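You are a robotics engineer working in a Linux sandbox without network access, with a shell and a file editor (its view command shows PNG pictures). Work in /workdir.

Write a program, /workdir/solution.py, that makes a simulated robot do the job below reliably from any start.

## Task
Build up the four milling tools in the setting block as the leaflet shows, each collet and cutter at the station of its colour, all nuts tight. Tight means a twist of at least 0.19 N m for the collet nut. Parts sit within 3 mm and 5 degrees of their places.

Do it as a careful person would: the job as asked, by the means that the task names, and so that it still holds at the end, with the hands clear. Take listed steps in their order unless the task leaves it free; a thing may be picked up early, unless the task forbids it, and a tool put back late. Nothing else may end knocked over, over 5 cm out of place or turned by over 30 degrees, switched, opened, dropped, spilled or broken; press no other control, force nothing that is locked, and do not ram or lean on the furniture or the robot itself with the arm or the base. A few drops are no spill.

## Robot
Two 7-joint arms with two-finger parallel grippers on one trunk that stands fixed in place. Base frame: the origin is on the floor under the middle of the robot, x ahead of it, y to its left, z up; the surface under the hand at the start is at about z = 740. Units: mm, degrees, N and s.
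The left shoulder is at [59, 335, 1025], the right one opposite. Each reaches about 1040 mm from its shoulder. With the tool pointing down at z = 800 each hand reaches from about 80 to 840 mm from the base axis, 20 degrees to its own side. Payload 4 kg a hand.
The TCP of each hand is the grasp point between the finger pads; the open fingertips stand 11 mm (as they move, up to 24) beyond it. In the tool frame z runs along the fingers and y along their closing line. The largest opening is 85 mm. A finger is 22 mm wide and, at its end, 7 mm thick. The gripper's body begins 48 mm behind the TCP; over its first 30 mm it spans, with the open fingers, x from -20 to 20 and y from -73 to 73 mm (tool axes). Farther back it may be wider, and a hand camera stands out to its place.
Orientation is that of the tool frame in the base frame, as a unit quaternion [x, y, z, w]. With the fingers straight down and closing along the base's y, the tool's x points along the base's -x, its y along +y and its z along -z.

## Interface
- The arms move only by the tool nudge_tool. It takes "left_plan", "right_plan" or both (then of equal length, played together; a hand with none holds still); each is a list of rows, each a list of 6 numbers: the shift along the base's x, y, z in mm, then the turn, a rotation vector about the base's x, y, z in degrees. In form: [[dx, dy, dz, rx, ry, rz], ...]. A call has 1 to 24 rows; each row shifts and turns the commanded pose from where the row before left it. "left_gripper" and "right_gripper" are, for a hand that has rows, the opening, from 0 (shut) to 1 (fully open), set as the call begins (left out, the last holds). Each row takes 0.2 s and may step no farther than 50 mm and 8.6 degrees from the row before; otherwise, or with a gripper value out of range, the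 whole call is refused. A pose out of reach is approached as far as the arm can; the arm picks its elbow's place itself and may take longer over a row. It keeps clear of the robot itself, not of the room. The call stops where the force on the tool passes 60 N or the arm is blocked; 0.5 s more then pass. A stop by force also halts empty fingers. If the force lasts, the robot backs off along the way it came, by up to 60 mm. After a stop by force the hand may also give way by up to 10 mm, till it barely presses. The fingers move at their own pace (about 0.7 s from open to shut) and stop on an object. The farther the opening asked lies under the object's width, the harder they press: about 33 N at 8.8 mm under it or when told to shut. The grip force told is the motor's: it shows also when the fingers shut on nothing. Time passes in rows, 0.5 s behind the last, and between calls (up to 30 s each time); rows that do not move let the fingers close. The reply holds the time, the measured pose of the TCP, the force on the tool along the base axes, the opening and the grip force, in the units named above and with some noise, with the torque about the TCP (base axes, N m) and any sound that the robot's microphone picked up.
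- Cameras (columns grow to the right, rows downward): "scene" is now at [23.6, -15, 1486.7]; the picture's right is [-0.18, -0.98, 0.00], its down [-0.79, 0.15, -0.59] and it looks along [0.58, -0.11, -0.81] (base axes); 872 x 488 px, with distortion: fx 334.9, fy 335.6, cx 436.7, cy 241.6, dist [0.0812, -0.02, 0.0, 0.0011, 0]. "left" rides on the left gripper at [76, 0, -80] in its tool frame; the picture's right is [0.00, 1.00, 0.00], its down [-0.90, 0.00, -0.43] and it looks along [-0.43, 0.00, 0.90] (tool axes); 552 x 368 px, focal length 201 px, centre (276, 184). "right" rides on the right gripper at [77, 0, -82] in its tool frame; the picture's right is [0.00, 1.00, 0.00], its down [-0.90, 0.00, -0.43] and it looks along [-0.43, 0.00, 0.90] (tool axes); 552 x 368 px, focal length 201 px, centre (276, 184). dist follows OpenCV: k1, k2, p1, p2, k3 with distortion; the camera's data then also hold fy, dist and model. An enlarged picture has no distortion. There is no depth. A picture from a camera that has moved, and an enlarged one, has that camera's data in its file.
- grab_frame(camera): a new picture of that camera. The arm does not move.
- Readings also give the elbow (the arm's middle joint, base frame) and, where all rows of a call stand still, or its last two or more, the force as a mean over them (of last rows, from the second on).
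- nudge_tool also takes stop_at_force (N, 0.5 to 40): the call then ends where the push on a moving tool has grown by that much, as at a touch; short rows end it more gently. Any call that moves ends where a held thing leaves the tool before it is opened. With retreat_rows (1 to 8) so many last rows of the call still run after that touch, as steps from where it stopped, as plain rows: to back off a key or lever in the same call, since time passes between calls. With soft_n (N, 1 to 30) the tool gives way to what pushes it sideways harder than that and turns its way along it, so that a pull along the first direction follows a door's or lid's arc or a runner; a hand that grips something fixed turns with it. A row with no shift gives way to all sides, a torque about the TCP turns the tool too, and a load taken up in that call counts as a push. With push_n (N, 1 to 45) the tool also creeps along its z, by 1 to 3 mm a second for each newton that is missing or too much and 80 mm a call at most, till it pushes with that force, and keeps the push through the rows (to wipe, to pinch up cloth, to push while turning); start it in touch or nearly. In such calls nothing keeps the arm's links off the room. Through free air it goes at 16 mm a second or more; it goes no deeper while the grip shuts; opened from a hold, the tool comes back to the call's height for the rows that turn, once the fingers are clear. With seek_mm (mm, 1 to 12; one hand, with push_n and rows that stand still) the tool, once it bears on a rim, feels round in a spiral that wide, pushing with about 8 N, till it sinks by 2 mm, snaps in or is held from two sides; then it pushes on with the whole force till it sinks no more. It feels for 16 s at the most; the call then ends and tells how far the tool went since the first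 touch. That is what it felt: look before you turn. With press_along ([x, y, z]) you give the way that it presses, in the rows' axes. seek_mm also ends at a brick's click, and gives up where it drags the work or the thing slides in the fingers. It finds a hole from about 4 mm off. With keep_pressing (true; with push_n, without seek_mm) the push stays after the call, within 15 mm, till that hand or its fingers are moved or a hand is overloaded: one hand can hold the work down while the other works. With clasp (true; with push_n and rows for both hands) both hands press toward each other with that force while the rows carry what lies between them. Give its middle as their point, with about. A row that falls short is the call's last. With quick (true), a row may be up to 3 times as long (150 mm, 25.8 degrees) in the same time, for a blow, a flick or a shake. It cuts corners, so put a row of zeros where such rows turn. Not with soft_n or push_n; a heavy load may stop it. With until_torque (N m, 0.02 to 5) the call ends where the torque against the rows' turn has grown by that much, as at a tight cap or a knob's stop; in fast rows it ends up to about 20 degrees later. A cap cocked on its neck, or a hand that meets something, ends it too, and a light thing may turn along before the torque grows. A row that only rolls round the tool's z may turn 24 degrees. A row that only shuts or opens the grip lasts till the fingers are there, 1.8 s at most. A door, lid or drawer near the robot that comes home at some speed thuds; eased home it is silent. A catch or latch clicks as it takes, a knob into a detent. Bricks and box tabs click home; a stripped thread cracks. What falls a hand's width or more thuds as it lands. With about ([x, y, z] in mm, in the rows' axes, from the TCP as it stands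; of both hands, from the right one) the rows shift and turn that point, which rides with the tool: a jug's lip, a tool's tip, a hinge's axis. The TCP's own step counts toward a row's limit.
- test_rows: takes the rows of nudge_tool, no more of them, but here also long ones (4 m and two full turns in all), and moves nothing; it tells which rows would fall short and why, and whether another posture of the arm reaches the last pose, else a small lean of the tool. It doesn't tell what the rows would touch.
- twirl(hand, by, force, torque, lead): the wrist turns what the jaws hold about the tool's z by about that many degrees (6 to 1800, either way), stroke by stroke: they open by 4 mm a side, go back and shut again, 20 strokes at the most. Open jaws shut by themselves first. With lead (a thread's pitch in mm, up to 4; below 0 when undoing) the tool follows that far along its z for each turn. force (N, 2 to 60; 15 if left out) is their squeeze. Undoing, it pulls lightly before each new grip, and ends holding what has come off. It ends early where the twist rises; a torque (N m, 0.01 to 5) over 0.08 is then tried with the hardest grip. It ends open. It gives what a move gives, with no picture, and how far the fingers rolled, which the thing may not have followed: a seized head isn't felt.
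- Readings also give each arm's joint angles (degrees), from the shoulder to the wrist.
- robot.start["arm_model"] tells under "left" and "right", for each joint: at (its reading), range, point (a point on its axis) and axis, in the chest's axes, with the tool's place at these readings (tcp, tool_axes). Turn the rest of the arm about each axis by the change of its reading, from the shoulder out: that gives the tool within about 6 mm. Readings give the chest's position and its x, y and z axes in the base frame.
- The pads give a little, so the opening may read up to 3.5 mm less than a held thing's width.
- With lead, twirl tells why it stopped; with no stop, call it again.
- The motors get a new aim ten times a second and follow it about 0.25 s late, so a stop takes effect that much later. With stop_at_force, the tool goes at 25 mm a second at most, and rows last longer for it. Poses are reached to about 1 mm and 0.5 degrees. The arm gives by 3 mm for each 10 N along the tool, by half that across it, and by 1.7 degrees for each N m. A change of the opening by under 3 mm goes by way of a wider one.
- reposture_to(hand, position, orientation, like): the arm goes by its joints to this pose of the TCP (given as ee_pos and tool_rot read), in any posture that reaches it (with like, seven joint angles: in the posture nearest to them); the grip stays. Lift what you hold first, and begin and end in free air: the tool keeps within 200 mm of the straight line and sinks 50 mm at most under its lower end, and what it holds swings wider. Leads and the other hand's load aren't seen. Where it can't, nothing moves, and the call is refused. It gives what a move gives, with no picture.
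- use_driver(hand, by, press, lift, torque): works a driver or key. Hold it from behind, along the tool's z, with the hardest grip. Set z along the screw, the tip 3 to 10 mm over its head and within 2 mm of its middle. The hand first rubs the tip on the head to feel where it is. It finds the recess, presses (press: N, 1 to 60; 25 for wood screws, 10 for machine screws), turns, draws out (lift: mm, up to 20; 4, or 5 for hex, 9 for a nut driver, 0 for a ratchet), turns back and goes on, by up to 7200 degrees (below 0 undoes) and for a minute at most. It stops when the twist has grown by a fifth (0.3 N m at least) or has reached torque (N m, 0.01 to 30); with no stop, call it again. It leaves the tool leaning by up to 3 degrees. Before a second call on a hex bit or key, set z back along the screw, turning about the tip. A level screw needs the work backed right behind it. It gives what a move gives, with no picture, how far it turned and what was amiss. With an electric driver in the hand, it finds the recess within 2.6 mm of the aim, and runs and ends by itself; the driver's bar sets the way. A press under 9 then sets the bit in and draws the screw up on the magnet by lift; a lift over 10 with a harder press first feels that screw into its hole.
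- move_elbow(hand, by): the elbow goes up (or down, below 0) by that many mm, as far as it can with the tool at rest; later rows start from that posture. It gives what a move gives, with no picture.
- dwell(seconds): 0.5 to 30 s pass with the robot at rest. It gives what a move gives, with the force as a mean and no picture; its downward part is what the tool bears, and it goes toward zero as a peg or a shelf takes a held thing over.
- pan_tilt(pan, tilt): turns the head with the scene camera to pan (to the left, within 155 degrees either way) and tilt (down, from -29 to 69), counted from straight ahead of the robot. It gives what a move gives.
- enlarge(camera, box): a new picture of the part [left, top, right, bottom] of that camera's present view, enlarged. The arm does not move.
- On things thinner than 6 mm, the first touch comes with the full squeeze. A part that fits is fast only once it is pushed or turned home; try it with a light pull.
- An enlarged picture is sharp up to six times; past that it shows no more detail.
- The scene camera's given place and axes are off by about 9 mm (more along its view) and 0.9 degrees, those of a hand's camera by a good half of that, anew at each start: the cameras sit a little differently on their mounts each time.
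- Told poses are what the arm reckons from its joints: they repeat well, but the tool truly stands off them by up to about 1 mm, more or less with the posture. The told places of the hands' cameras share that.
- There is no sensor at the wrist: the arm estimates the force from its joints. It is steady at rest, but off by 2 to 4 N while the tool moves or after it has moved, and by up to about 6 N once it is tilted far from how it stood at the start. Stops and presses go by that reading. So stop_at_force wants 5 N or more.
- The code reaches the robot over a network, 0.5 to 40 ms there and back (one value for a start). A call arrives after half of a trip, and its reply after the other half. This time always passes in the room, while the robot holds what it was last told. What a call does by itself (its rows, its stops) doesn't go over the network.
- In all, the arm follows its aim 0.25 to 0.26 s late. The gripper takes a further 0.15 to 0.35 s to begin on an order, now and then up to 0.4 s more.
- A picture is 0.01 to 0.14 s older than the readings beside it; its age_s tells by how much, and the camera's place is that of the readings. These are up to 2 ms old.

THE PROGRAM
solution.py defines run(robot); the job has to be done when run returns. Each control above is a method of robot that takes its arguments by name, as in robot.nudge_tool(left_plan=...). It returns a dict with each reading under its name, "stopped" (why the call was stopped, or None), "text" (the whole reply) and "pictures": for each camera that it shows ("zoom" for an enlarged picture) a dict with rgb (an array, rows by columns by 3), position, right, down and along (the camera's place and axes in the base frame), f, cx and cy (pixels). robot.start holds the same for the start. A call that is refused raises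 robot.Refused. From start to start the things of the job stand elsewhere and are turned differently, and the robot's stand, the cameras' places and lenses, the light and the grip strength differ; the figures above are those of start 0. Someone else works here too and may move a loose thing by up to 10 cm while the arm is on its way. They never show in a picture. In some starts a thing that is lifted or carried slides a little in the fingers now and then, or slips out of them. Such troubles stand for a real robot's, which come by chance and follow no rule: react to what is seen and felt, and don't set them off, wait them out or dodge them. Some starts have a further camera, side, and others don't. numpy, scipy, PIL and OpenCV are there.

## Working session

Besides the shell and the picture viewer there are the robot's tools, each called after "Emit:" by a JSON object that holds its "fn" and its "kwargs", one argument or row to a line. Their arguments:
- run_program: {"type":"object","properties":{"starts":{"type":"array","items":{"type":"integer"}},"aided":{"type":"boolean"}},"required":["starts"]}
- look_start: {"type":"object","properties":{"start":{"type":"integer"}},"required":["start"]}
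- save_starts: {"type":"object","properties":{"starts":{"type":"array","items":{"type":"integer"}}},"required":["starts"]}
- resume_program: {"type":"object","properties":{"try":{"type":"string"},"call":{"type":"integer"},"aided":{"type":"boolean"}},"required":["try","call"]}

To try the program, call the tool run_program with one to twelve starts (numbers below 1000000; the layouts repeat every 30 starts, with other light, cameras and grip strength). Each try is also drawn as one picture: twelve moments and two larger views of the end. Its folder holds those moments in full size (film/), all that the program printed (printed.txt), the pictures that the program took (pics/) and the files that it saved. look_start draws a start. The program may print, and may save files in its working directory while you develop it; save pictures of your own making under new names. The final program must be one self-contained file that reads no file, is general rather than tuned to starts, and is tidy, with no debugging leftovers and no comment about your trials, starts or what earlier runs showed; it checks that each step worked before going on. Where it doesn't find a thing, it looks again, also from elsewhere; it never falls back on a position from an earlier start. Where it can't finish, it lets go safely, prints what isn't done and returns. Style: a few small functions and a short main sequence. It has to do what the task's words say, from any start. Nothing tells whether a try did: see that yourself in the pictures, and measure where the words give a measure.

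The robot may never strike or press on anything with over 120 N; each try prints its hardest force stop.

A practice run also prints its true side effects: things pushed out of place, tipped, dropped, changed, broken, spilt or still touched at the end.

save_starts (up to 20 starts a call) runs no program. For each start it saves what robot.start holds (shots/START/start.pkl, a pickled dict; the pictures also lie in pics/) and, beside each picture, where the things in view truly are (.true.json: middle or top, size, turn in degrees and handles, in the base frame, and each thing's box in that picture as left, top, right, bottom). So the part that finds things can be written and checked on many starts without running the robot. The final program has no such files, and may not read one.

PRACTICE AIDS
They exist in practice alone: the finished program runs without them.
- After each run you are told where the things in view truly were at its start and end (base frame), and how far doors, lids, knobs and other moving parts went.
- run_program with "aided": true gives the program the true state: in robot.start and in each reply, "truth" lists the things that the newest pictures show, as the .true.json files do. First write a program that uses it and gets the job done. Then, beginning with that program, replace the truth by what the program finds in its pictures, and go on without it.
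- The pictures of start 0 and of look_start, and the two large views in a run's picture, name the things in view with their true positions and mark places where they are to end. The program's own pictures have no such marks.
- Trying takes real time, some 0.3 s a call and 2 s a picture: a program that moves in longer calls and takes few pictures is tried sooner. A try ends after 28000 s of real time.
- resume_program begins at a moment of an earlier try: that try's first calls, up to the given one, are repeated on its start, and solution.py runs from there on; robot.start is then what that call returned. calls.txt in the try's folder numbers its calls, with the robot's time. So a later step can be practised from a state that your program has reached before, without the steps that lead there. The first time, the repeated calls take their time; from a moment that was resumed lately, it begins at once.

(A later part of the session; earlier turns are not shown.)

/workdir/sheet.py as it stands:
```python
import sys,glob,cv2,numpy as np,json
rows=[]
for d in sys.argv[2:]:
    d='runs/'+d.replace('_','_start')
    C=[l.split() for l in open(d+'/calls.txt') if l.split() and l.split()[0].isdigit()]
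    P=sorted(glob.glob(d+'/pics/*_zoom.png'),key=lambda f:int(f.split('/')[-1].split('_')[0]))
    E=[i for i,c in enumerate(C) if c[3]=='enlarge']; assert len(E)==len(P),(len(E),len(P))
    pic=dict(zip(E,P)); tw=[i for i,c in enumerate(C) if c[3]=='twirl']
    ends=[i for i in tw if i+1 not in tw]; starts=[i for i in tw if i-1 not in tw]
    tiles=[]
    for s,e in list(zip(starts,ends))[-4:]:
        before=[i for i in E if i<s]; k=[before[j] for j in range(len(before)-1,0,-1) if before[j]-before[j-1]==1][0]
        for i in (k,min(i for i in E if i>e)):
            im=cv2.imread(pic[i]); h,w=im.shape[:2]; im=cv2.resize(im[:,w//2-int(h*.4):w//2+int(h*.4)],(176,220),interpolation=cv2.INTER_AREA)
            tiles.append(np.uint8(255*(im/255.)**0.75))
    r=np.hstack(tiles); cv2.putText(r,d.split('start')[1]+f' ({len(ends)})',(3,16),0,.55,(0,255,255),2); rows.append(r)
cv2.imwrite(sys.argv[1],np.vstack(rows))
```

View /workdir/v/seq.png

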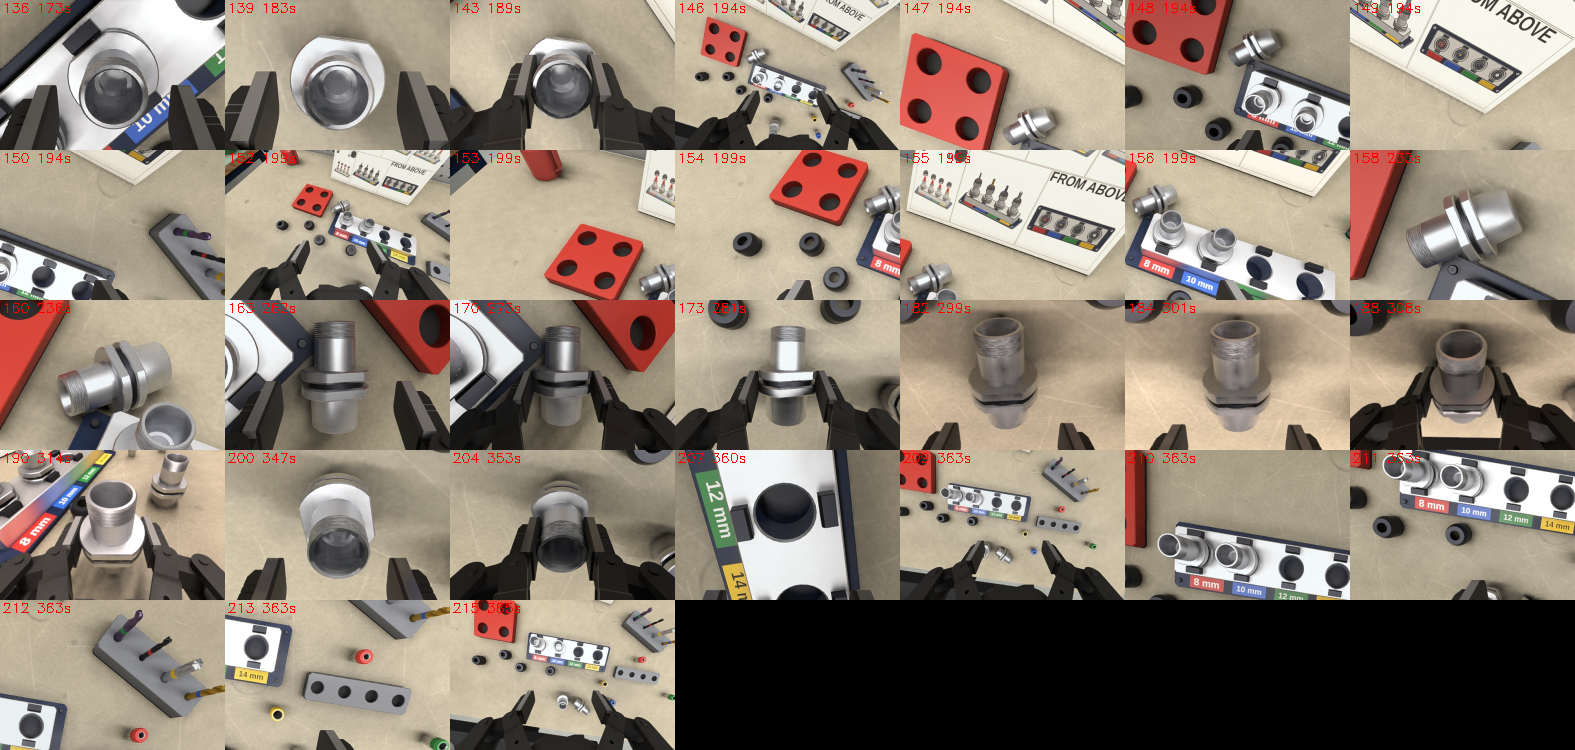

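Emit:
{"fn": "run_program", "kwargs": {
  "starts": [29,3000,3013,3018,3019,3022,3024,3026,3027],
  "aided": false
}}

```text
start 29: the program ran to its end; ended at 1041 s after 405 calls; force stops 0; side effects: none; picture: runs/025_start29/film.png
truly, at the start (base frame, mm): tool holder middle [765.0, -97.0, 780.0], turned 124.0 degrees; red collet middle [477.0, -585.0, 758.0], turned 110.0 degrees; twist drill middle [729.0, -556.0, 786.0], turned -97.0 degrees; tool holder middle [536.0, 146.0, 780.0], turned 50.0 degrees; blue collet middle [467.0, -386.0, 758.0], turned -178.0 degrees; end mill middle [716.0, -655.0, 786.0], turned -97.0 degrees; tool holder middle [469.0, -258.0, 780.0], turned 126.0 degrees; green collet middle [457.0, -531.0, 758.0], turned 0.0 degrees; ball mill middle [735.0, -506.0, 786.0], turned -97.0 degrees; tool holder middle [740.0, -218.0, 780.0], turned -78.0 degrees; yellow collet middle [506.0, -494.0, 758.0], turned 112.0 degrees; reamer middle [723.0, -606.0, 786.0], turned -97.0 degrees; collet nut middle [682.0, 186.0, 753.0], turned 155.0 degrees; collet nut middle [582.0, -36.0, 753.0], turned 118.0 degrees; collet nut middle [384.0, -78.0, 753.0], turned -121.0 degrees; collet nut middle [512.0, -90.0, 753.0], turned 59.0 degrees
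truly, at the end (base frame, mm): tool holder middle [630.0, -212.0, 793.0], turned 92.0 degrees; twist drill middle [630.0, -136.0, 844.0], turned -94.0 degrees; tool holder middle [630.0, -136.0, 793.0], turned 92.0 degrees; blue collet middle [630.0, -212.0, 828.0], turned -174.0 degrees; end mill middle [630.0, -212.0, 844.0], turned -95.0 degrees; tool holder middle [630.0, -364.0, 793.0], turned 91.0 degrees; ball mill middle [630.0, -288.0, 844.0], turned -95.0 degrees; tool holder middle [630.0, -288.0, 793.0], turned -90.0 degrees; yellow collet middle [630.0, -364.0, 828.0], turned 114.0 degrees; reamer middle [630.0, -364.0, 844.0], turned -98.0 degrees; collet nut middle [630.0, -136.0, 838.0], turned -24.0 degrees; collet nut middle [630.0, -212.0, 838.0], turned -133.0 degrees; collet nut middle [630.0, -288.0, 838.0], turned 49.0 degrees; collet nut middle [630.0, -364.0, 838.0], turned -122.0 degrees; collet rack middle [580.0, -560.0, 748.0], turned -90.0 degrees; shank rack middle [725.0, -581.0, 754.0], turned -97.0 degrees

start 3000: the program ran to its end; ended at 1065 s after 399 calls; force stops 0; side effects: none; picture: runs/025_start3000/film.png
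truly, at the start (base frame, mm): tool holder middle [440.0, -25.0, 780.0], turned -12.0 degrees; red collet middle [500.0, -318.0, 758.0], turned 28.0 degrees; twist drill middle [744.0, -313.0, 786.0], turned -103.0 degrees; tool holder middle [786.0, -18.0, 780.0], turned 33.0 degrees; blue collet middle [526.0, -168.0, 758.0], turned 2.0 degrees; end mill middle [722.0, -411.0, 786.0], turned -103.0 degrees; tool holder middle [710.0, -148.0, 780.0], turned 56.0 degrees; green collet middle [456.0, -463.0, 758.0], turned -40.0 degrees; ball mill middle [755.0, -264.0, 786.0], turned -103.0 degrees; tool holder middle [778.0, 106.0, 780.0], turned -108.0 degrees; yellow collet middle [658.0, -371.0, 758.0], turned 157.0 degrees; reamer middle [733.0, -362.0, 786.0], turned -103.0 degrees; collet nut middle [580.0, 365.0, 753.0], turned 0.0 degrees; collet nut middle [552.0, 148.0, 753.0], turned 175.0 degrees; collet nut middle [476.0, 220.0, 753.0], turned -127.0 degrees; collet nut middle [421.0, 117.0, 753.0], turned -80.0 degrees
truly, at the end (base frame, mm): tool holder middle [630.0, -139.0, 793.0], turned -89.0 degrees; red collet middle [630.0, 14.0, 828.0], turned 29.0 degrees; twist drill middle [630.0, 14.0, 844.0], turned -82.0 degrees; tool holder middle [630.0, -62.0, 793.0], turned 90.0 degrees; blue collet middle [630.0, -62.0, 828.0], turned 5.0 degrees; end mill middle [630.0, -61.0, 844.0], turned -103.0 degrees; tool holder middle [630.0, -214.0, 793.0], turned 90.0 degrees; green collet middle [630.0, -138.0, 828.0], turned -40.0 degrees; ball mill middle [630.0, -138.0, 844.0], turned -103.0 degrees; tool holder middle [630.0, 14.0, 793.0], turned -91.0 degrees; yellow collet middle [630.0, -214.0, 828.0], turned -131.0 degrees; reamer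 middle [630.0, -214.0, 844.0], turned -103.0 degrees; collet nut middle [630.0, 14.0, 838.0], turned 179.0 degrees; collet nut middle [630.0, -139.0, 838.0], turned -78.0 degrees; collet nut middle [630.0, -62.0, 838.0], turned -24.0 degrees; collet nut middle [630.0, -214.0, 838.0], turned 24.0 degrees

start 3013: the program ran to its end; ended at 1054 s after 394 calls; force stops 0; side effects: none; picture: runs/025_start3013/film.png
truly, at the start (base frame, mm): tool holder middle [316.0, 162.0, 780.0], turned -94.0 degrees; red collet middle [396.0, -337.0, 758.0], turned -98.0 degrees; twist drill middle [634.0, -415.0, 786.0], turned -84.0 degrees; tool holder middle [842.0, 211.0, 780.0], turned -120.0 degrees; blue collet middle [541.0, -295.0, 758.0], turned 53.0 degrees; end mill middle [645.0, -514.0, 786.0], turned -84.0 degrees; tool holder middle [713.0, -50.0, 780.0], turned -55.0 degrees; green collet middle [383.0, -430.0, 758.0], turned 162.0 degrees; ball mill middle [629.0, -365.0, 786.0], turned -84.0 degrees; tool holder middle [722.0, -244.0, 780.0], turned -4.0 degrees; yellow collet middle [332.0, -319.0, 758.0], turned -154.0 degrees; reamer middle [640.0, -464.0, 786.0], turned -84.0 degrees; collet nut middle [403.0, 281.0, 753.0], turned 13.0 degrees; collet nut middle [520.0, 252.0, 753.0], turned -168.0 degrees; collet nut middle [477.0, -10.0, 753.0], turned 139.0 degrees; collet nut middle [520.0, 134.0, 753.0], turned -102.0 degrees
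truly, at the end (base frame, mm): tool holder middle [580.0, -62.0, 793.0], turned -89.0 degrees; twist drill middle [580.0, 13.0, 844.0], turned -84.0 degrees; tool holder middle [580.0, 13.0, 793.0], turned -90.0 degrees; blue collet middle [580.0, -63.0, 828.0], turned 51.0 degrees; end mill middle [581.0, -63.0, 844.0], turned -82.0 degrees; tool holder middle [580.0, -139.0, 793.0], turned -88.0 degrees; ball mill middle [580.0, -139.0, 844.0], turned -84.0 degrees; tool holder middle [580.0, -214.0, 793.0], turned 89.0 degrees; yellow collet middle [580.0, -214.0, 828.0], turned -158.0 degrees; reamer middle [580.0, -214.0, 844.0], turned -86.0 degrees; collet nut middle [580.0, 13.0, 838.0], turned -177.0 degrees; collet nut middle [580.0, -62.0, 838.0], turned -90.0 degrees; collet nut middle [580.0, -214.0, 838.0], turned -73.0 degrees; collet nut middle [580.0, -139.0, 838.0], turned 110.0 degrees; collet rack middle [530.0, -410.0, 748.0], turned -90.0 degrees; shank rack middle [637.0, -440.0, 754.0], turned -84.0 degrees

start 3018: the program ran to its end; ended at 1080 s after 410 calls; force stops 0; side effects: none; picture: runs/025_start3018/film.png
truly, at the start (base frame, mm): tool holder middle [411.0, 97.0, 780.0], turned 150.0 degrees; red collet middle [399.0, -516.0, 758.0], turned -30.0 degrees; twist drill middle [716.0, -616.0, 786.0], turned -80.0 degrees; tool holder middle [756.0, 129.0, 780.0], turned 121.0 degrees; blue collet middle [506.0, -411.0, 758.0], turned 93.0 degrees; end mill middle [732.0, -714.0, 786.0], turned -80.0 degrees; tool holder middle [544.0, -297.0, 780.0], turned 163.0 degrees; green collet middle [480.0, -639.0, 758.0], turned -4.0 degrees; ball mill middle [707.0, -566.0, 786.0], turned -80.0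 degrees; tool holder middle [742.0, -252.0, 780.0], turned 164.0 degrees; yellow collet middle [484.0, -568.0, 758.0], turned -11.0 degrees; reamer middle [724.0, -665.0, 786.0], turned -80.0 degrees; collet nut middle [424.0, 13.0, 753.0], turned 125.0 degrees; collet nut middle [429.0, -68.0, 753.0], turned -161.0 degrees; collet nut middle [510.0, -32.0, 753.0], turned -87.0 degrees; collet nut middle [510.0, -183.0, 753.0], turned 165.0 degrees
truly, at the end (base frame, mm): tool holder middle [630.0, -262.0, 793.0], turned 90.0 degrees; twist drill middle [630.0, -186.0, 844.0], turned -70.0 degrees; tool holder middle [630.0, -186.0, 793.0], turned 90.0 degrees; blue collet middle [630.0, -262.0, 828.0], turned 96.0 degrees; end mill middle [630.0, -262.0, 844.0], turned -51.0 degrees; tool holder middle [630.0, -415.0, 793.0], turned 91.0 degrees; ball mill middle [630.0, -338.0, 844.0], turned -84.0 degrees; tool holder middle [630.0, -338.0, 793.0], turned 88.0 degrees; yellow collet middle [631.0, -415.0, 828.0], turned -12.0 degrees; reamer middle [631.0, -415.0, 844.0], turned -82.0 degrees; collet nut middle [630.0, -186.0, 838.0], turned -55.0 degrees; collet nut middle [630.0, -338.0, 838.0], turned -57.0 degrees; collet nut middle [630.0, -262.0, 838.0], turned 77.0 degrees; collet nut middle [630.0, -415.0, 838.0], turned -25.0 degrees; collet rack middle [580.0, -610.0, 748.0], turned -90.0 degrees; shank rack middle [719.0, -640.0, 754.0], turned -81.0 degrees
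yellow station: the holder is not where it was; trying again

start 3019: the program ran to its end; ended at 1089 s after 431 calls; force stops 0; side effects: none; picture: runs/025_start3019/film.png
truly, at the start (base frame, mm): tool holder middle [595.0, 220.0, 780.0], turned -12.0 degrees; red collet middle [400.0, -575.0, 758.0], turned -112.0 degrees; twist drill middle [689.0, -496.0, 786.0], turned -101.0 degrees; tool holder middle [707.0, -302.0, 780.0], turned -52.0 degrees; blue collet middle [452.0, -480.0, 758.0], turned -125.0 degrees; end mill middle [669.0, -594.0, 786.0], turned -101.0 degrees; tool holder middle [595.0, -16.0, 780.0], turned 53.0 degrees; green collet middle [421.0, -666.0, 758.0], turned -41.0 degrees; ball mill middle [699.0, -447.0, 786.0], turned -101.0 degrees; tool holder middle [458.0, -271.0, 780.0], turned -109.0 degrees; yellow collet middle [516.0, -449.0, 758.0], turned -4.0 degrees; reamer middle [679.0, -545.0, 786.0], turned -101.0 degrees; collet nut middle [488.0, 195.0, 753.0], turned -99.0 degrees; collet nut middle [358.0, -5.0, 753.0], turned 73.0 degrees; collet nut middle [528.0, 72.0, 753.0], turned 159.0 degrees; collet nut middle [465.0, -66.0, 753.0], turned -53.0 degrees
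truly, at the end (base frame, mm): tool holder middle [630.0, -136.0, 793.0], turned -92.0 degrees; red collet middle [630.0, -136.0, 828.0], turned -119.0 degrees; tool holder middle [630.0, -364.0, 793.0], turned -89.0 degrees; blue collet middle [630.0, -212.0, 828.0], turned -126.0 degrees; end mill middle [630.0, -211.0, 844.0], turned -105.0 degrees; tool holder middle [630.0, -212.0, 793.0], turned 89.0 degrees; green collet middle [630.0, -288.0, 828.0], turned -42.0 degrees; ball mill middle [630.0, -288.0, 844.0], turned -103.0 degrees; tool holder middle [630.0, -288.0, 793.0], turned -90.0 degrees; yellow collet middle [630.0, -364.0, 828.0], turned -3.0 degrees; reamer middle [630.0, -364.0, 844.0], turned -102.0 degrees; collet nut middle [630.0, -136.0, 838.0], turned 78.0 degrees; collet nut middle [630.0, -288.0, 838.0], turned 179.0 degrees; collet nut middle [630.0, -212.0, 838.0], turned -103.0 degrees; collet nut middle [630.0, -364.0, 838.0], turned 105.0 degrees; collet rack middle [580.0, -560.0, 748.0], turned -90.0 degrees
yellow station: the nut slipped out of the fingers; trying again

start 3022: the program ran to its end; ended at 1054 s after 400 calls; force stops 0; side effects: none; picture: runs/025_start3022/film.png
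truly, at the start (base frame, mm): tool holder middle [768.0, -77.0, 780.0], turned -48.0 degrees; red collet middle [645.0, -495.0, 758.0], turned -10.0 degrees; tool holder middle [717.0, 303.0, 780.0], turned 48.0 degrees; blue collet middle [449.0, -425.0, 758.0], turned 134.0 degrees; end mill middle [718.0, -558.0, 786.0], turned -117.0 degrees; tool holder middle [426.0, -212.0, 780.0], turned 23.0 degrees; green collet middle [515.0, -671.0, 758.0], turned -16.0 degrees; tool holder middle [500.0, 249.0, 780.0], turned 16.0 degrees; yellow collet middle [524.0, -370.0, 758.0], turned 128.0 degrees; reamer middle [740.0, -514.0, 786.0], turned -117.0 degrees; collet nut middle [530.0, 163.0, 753.0], turned -5.0 degrees; collet nut middle [530.0, -12.0, 753.0], turned 175.0 degrees; collet nut middle [571.0, 56.0, 753.0], turned -5.0 degrees; collet nut middle [537.0, -139.0, 753.0], turned -121.0 degrees; holder rack middle [700.0, 100.0, 751.0], turned -90.0 degrees
truly, at the end (base frame, mm): tool holder middle [630.0, -238.0, 793.0], turned -89.0 degrees; twist drill middle [630.0, -85.0, 844.0], turned -117.0 degrees; tool holder middle [630.0, -86.0, 793.0], turned 89.0 degrees; end mill middle [630.0, -162.0, 844.0], turned -118.0 degrees; tool holder middle [630.0, -314.0, 793.0], turned 89.0 degrees; ball mill middle [630.0, -239.0, 844.0], turned -115.0 degrees; tool holder middle [630.0, -162.0, 793.0], turned 92.0 degrees; yellow collet middle [630.0, -315.0, 828.0], turned 124.0 degrees; reamer middle [630.0, -314.0, 844.0], turned -118.0 degrees; collet nut middle [630.0, -86.0, 838.0], turned 104.0 degrees; collet nut middle [630.0, -238.0, 838.0], turned -89.0 degrees; collet nut middle [630.0, -162.0, 838.0], turned 108.0 degrees; collet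 nut middle [630.0, -314.0, 838.0], turned -57.0 degrees; collet rack middle [580.0, -510.0, 748.0], turned -90.0 degrees; shank rack middle [751.0, -491.0, 754.0], turned -117.0 degrees

start 3024: the program ran to its end; ended at 1036 s after 406 calls; force stops 0; side effects: none; picture: runs/025_start3024/film.png
truly, at the start (base frame, mm): tool holder middle [739.0, -190.0, 780.0], turned -116.0 degrees; red collet middle [392.0, -387.0, 758.0], turned -34.0 degrees; twist drill middle [749.0, -334.0, 786.0], turned -79.0 degrees; tool holder middle [410.0, 213.0, 780.0], turned -23.0 degrees; blue collet middle [493.0, -228.0, 758.0], turned 50.0 degrees; end mill middle [768.0, -432.0, 786.0], turned -79.0 degrees; tool holder middle [762.0, -55.0, 780.0], turned 97.0 degrees; green collet middle [508.0, -569.0, 758.0], turned 157.0 degrees; ball mill middle [740.0, -284.0, 786.0], turned -79.0 degrees; tool holder middle [533.0, -96.0, 780.0], turned 143.0 degrees; yellow collet middle [520.0, -330.0, 758.0], turned -154.0 degrees; reamer middle [758.0, -383.0, 786.0], turned -79.0 degrees; collet nut middle [704.0, 290.0, 753.0], turned 147.0 degrees; collet nut middle [534.0, 219.0, 753.0], turned 1.0 degrees; collet nut middle [578.0, 140.0, 753.0], turned 108.0 degrees; collet nut middle [434.0, 34.0, 753.0], turned -66.0 degrees
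truly, at the end (base frame, mm): tool holder middle [630.0, -264.0, 793.0], turned -89.0 degrees; red collet middle [630.0, -36.0, 828.0], turned -36.0 degrees; twist drill middle [630.0, -36.0, 844.0], turned -81.0 degrees; tool holder middle [630.0, -36.0, 793.0], turned -91.0 degrees; blue collet middle [630.0, -112.0, 828.0], turned 55.0 degrees; end mill middle [630.0, -112.0, 844.0], turned -42.0 degrees; tool holder middle [630.0, -112.0, 793.0], turned 90.0 degrees; ball mill middle [630.0, -188.0, 844.0], turned -81.0 degrees; tool holder middle [630.0, -188.0, 793.0], turned 91.0 degrees; yellow collet middle [630.0, -263.0, 828.0], turned -151.0 degrees; reamer middle [630.0, -264.0, 844.0], turned -80.0 degrees; collet nut middle [630.0, -36.0, 838.0], turned -32.0 degrees; collet nut middle [630.0, -112.0, 838.0], turned -179.0 degrees; collet nut middle [630.0, -188.0, 838.0], turned -134.0 degrees; collet nut middle [630.0, -264.0, 838.0], turned 43.0 degrees; collet rack middle [580.0, -460.0, 748.0], turned -90.0 degrees

start 3026: the program ran to its end; ended at 1087 s after 412 calls; force stops 0; side effects: none; picture: runs/025_start3026/film.png
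truly, at the start (base frame, mm): tool holder middle [796.0, -130.0, 780.0], turned 13.0 degrees; red collet middle [573.0, -512.0, 762.0], turned -90.0 degrees; twist drill middle [743.0, -392.0, 786.0], turned -104.0 degrees; tool holder middle [716.0, -147.0, 780.0], turned -37.0 degrees; blue collet middle [414.0, -491.0, 758.0], turned -75.0 degrees; tool holder middle [721.0, -23.0, 780.0], turned -7.0 degrees; green collet middle [548.0, -674.0, 758.0], turned 156.0 degrees; ball mill middle [755.0, -344.0, 786.0], turned -104.0 degrees; tool holder middle [462.0, -180.0, 780.0], turned -45.0 degrees; yellow collet middle [514.0, -398.0, 758.0], turned -62.0 degrees; reamer middle [730.0, -441.0, 786.0], turned -104.0 degrees; collet nut middle [552.0, 291.0, 753.0], turned -148.0 degrees; collet nut middle [502.0, 219.0, 753.0], turned -92.0 degrees; collet nut middle [407.0, 52.0, 753.0], turned -3.0 degrees; collet nut middle [506.0, -21.0, 753.0], turned -159.0 degrees; holder rack middle [700.0, 100.0, 751.0], turned -90.0 degrees
truly, at the end (base frame, mm): tool holder middle [630.0, -162.0, 793.0], turned 90.0 degrees; twist drill middle [630.0, -86.0, 844.0], turned -103.0 degrees; tool holder middle [630.0, -239.0, 793.0], turned -90.0 degrees; end mill middle [630.0, -162.0, 844.0], turned -101.0 degrees; tool holder middle [630.0, -86.0, 793.0], turned 90.0 degrees; ball mill middle [631.0, -238.0, 844.0], turned -103.0 degrees; tool holder middle [630.0, -315.0, 793.0], turned -89.0 degrees; yellow collet middle [630.0, -315.0, 828.0], turned -67.0 degrees; reamer middle [630.0, -314.0, 844.0], turned -105.0 degrees; collet nut middle [630.0, -86.0, 838.0], turned -48.0 degrees; collet nut middle [630.0, -162.0, 838.0], turned 90.0 degrees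; collet nut middle [630.0, -239.0, 838.0], turned 108.0 degrees; collet nut middle [630.0, -315.0, 838.0], turned 5.0 degrees; collet rack middle [573.0, -487.0, 748.0], turned -90.0 degrees; shank rack middle [736.0, -416.0, 754.0], turned -104.0 degrees
red station: the nut is not where it was; trying again

start 3027: the program ran to its end; ended at 1087 s after 433 calls; force stops 0; side effects: none; picture: runs/025_start3027/film.png
truly, at the start (base frame, mm): tool holder middle [849.0, 80.0, 780.0], turned -158.0 degrees; red collet middle [381.0, -490.0, 758.0], turned -170.0 degrees; twist drill middle [743.0, -424.0, 786.0], turned -62.0 degrees; tool holder middle [768.0, -152.0, 780.0], turned 150.0 degrees; blue collet middle [419.0, -370.0, 758.0], turned -59.0 degrees; end mill middle [790.0, -513.0, 786.0], turned -62.0 degrees; tool holder middle [474.0, -132.0, 780.0], turned -43.0 degrees; green collet middle [656.0, -509.0, 758.0], turned -10.0 degrees; ball mill middle [720.0, -380.0, 786.0], turned -62.0 degrees; tool holder middle [728.0, -231.0, 780.0], turned 0.0 degrees; yellow collet middle [573.0, -477.0, 762.0], turned -89.0 degrees; reamer middle [767.0, -469.0, 786.0], turned -62.0 degrees; collet nut middle [458.0, 152.0, 753.0], turned 133.0 degrees; collet nut middle [563.0, 44.0, 753.0], turned -103.0 degrees; collet nut middle [413.0, 60.0, 753.0], turned 139.0 degrees; collet nut middle [521.0, -27.0, 753.0], turned -105.0 degrees
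truly, at the end (base frame, mm): tool holder middle [630.0, -86.0, 793.0], turned -89.0 degrees; twist drill middle [631.0, -86.0, 844.0], turned -32.0 degrees; tool holder middle [630.0, -238.0, 793.0], turned 90.0 degrees; end mill middle [631.0, -162.0, 844.0], turned -44.0 degrees; tool holder middle [630.0, -162.0, 793.0], turned -92.0 degrees; ball mill middle [630.0, -237.0, 844.0], turned -62.0 degrees; tool holder middle [630.0, -314.0, 793.0], turned 91.0 degrees; yellow collet middle [630.0, -314.0, 828.0], turned -97.0 degrees; reamer middle [630.0, -314.0, 844.0], turned -68.0 degrees; collet nut middle [630.0, -86.0, 838.0], turned -117.0 degrees; collet nut middle [630.0, -238.0, 838.0], turned -2.0 degrees; collet nut middle [630.0, -162.0, 838.0], turned -47.0 degrees; collet nut middle [630.0, -314.0, 838.0], turned 17.0 degrees; collet rack middle [573.0, -502.0, 748.0], turned -89.0 degrees; shank rack middle [754.0, -446.0, 754.0], turned -62.0 degrees
blue station: the collet slipped out of the fingers; trying again
```

```bash
cd /workdir && python3 sheet.py v/sheetA.png 025_29 025_3000 025_3013 025_3018 025_3019 && python3 sheet.py v/sheetB.png 025_3022 025_3024 025_3026 025_3027; md5sum solution.py final_candidate1.py runs/025_start29/solution.py; grep -h "twirl" runs/023_start*/log.txt | grep STOP | sed 's/.*STOP//' | sed 's/[0-9]\{2,\}\.\?[0-9]*/N/g' | sort | uniq -c | cut -c1-330
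```

```text
d8699c1234fb61a139b071a57fc066e9  solution.py
d8699c1234fb61a139b071a57fc066e9  final_candidate1.py
d8699c1234fb61a139b071a57fc066e9  runs/025_start29/solution.py
      7  ['fingers rolled: N', 'strokes: 4', 'stopped: the twist at the wrist rose to the torque asked for']
     28  ['fingers rolled: N', 'strokes: 5', 'stopped: the twist at the wrist rose to the torque asked for']
      1  ['fingers rolled: N', 'strokes: 6', 'stopped: the twist at the wrist rose to the torque asked for']
```

View /workdir/v/sheetA.png

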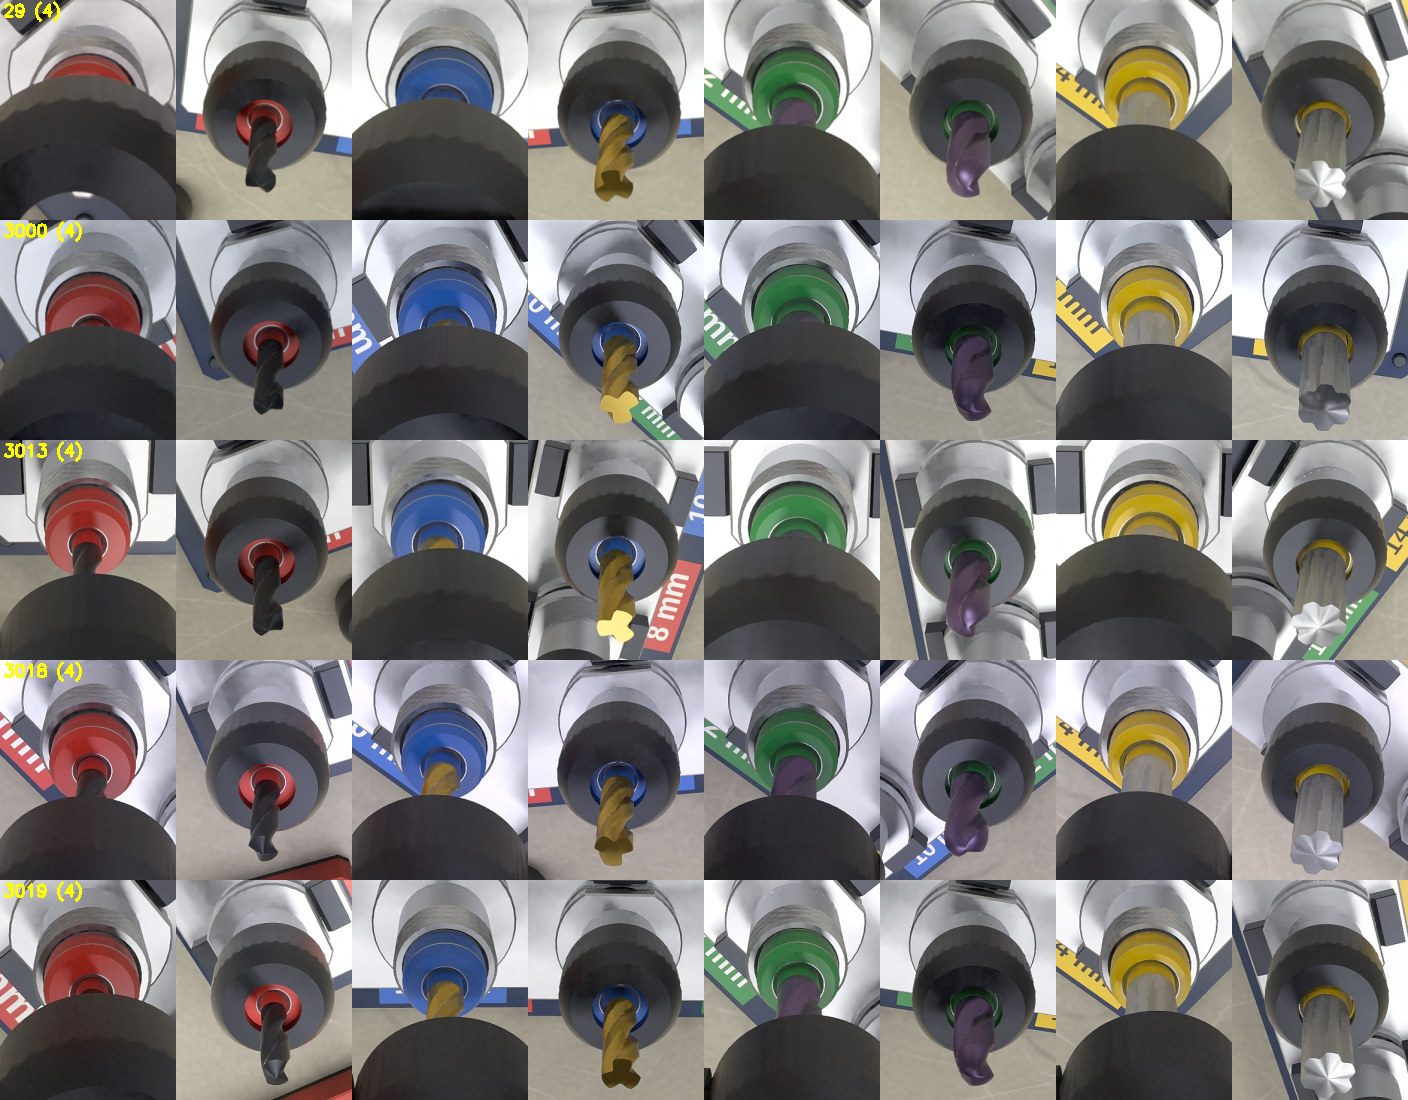

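View /workdir/v/sheetB.png

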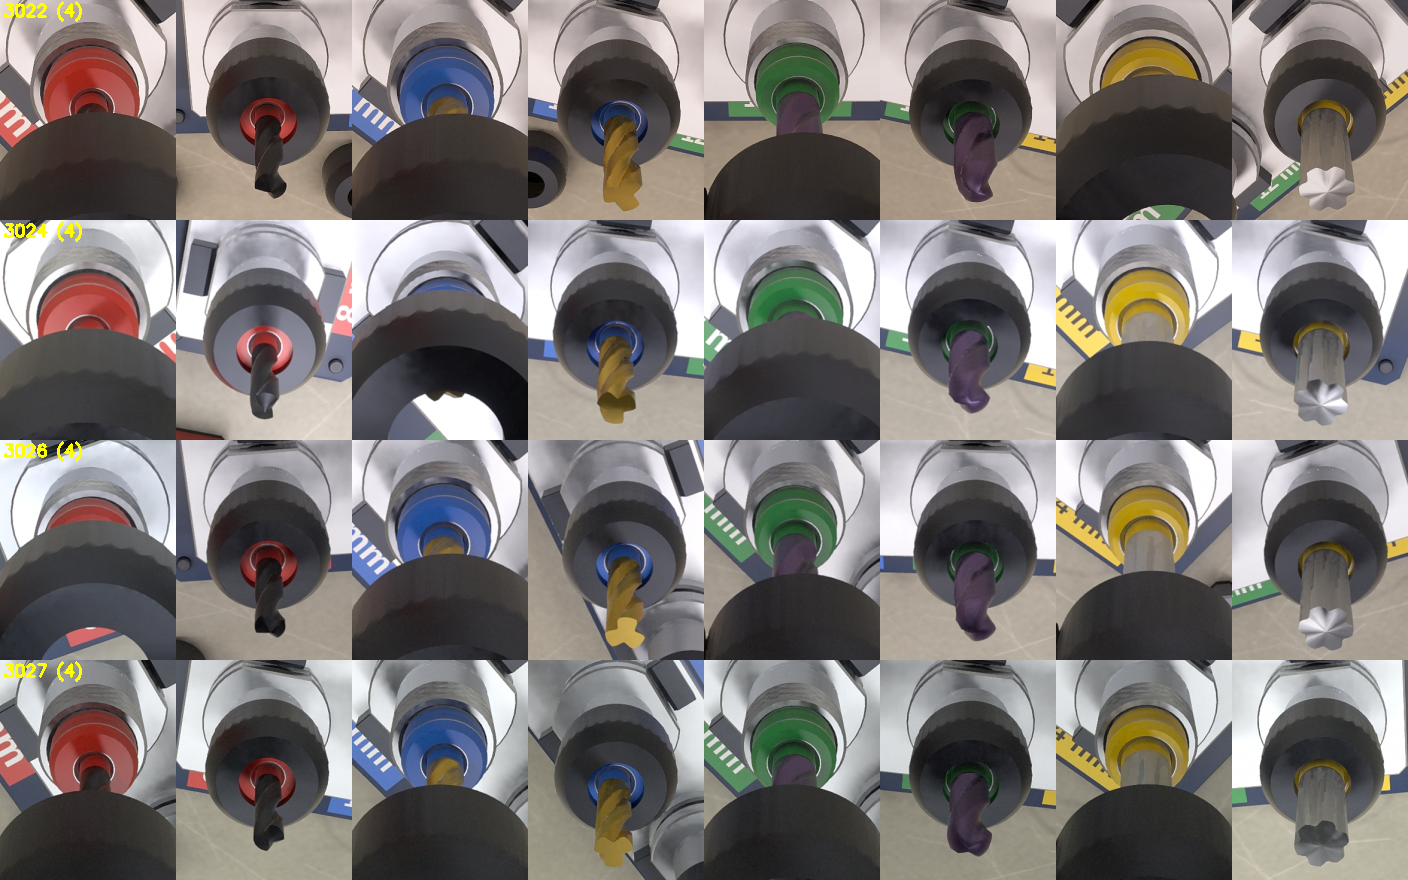

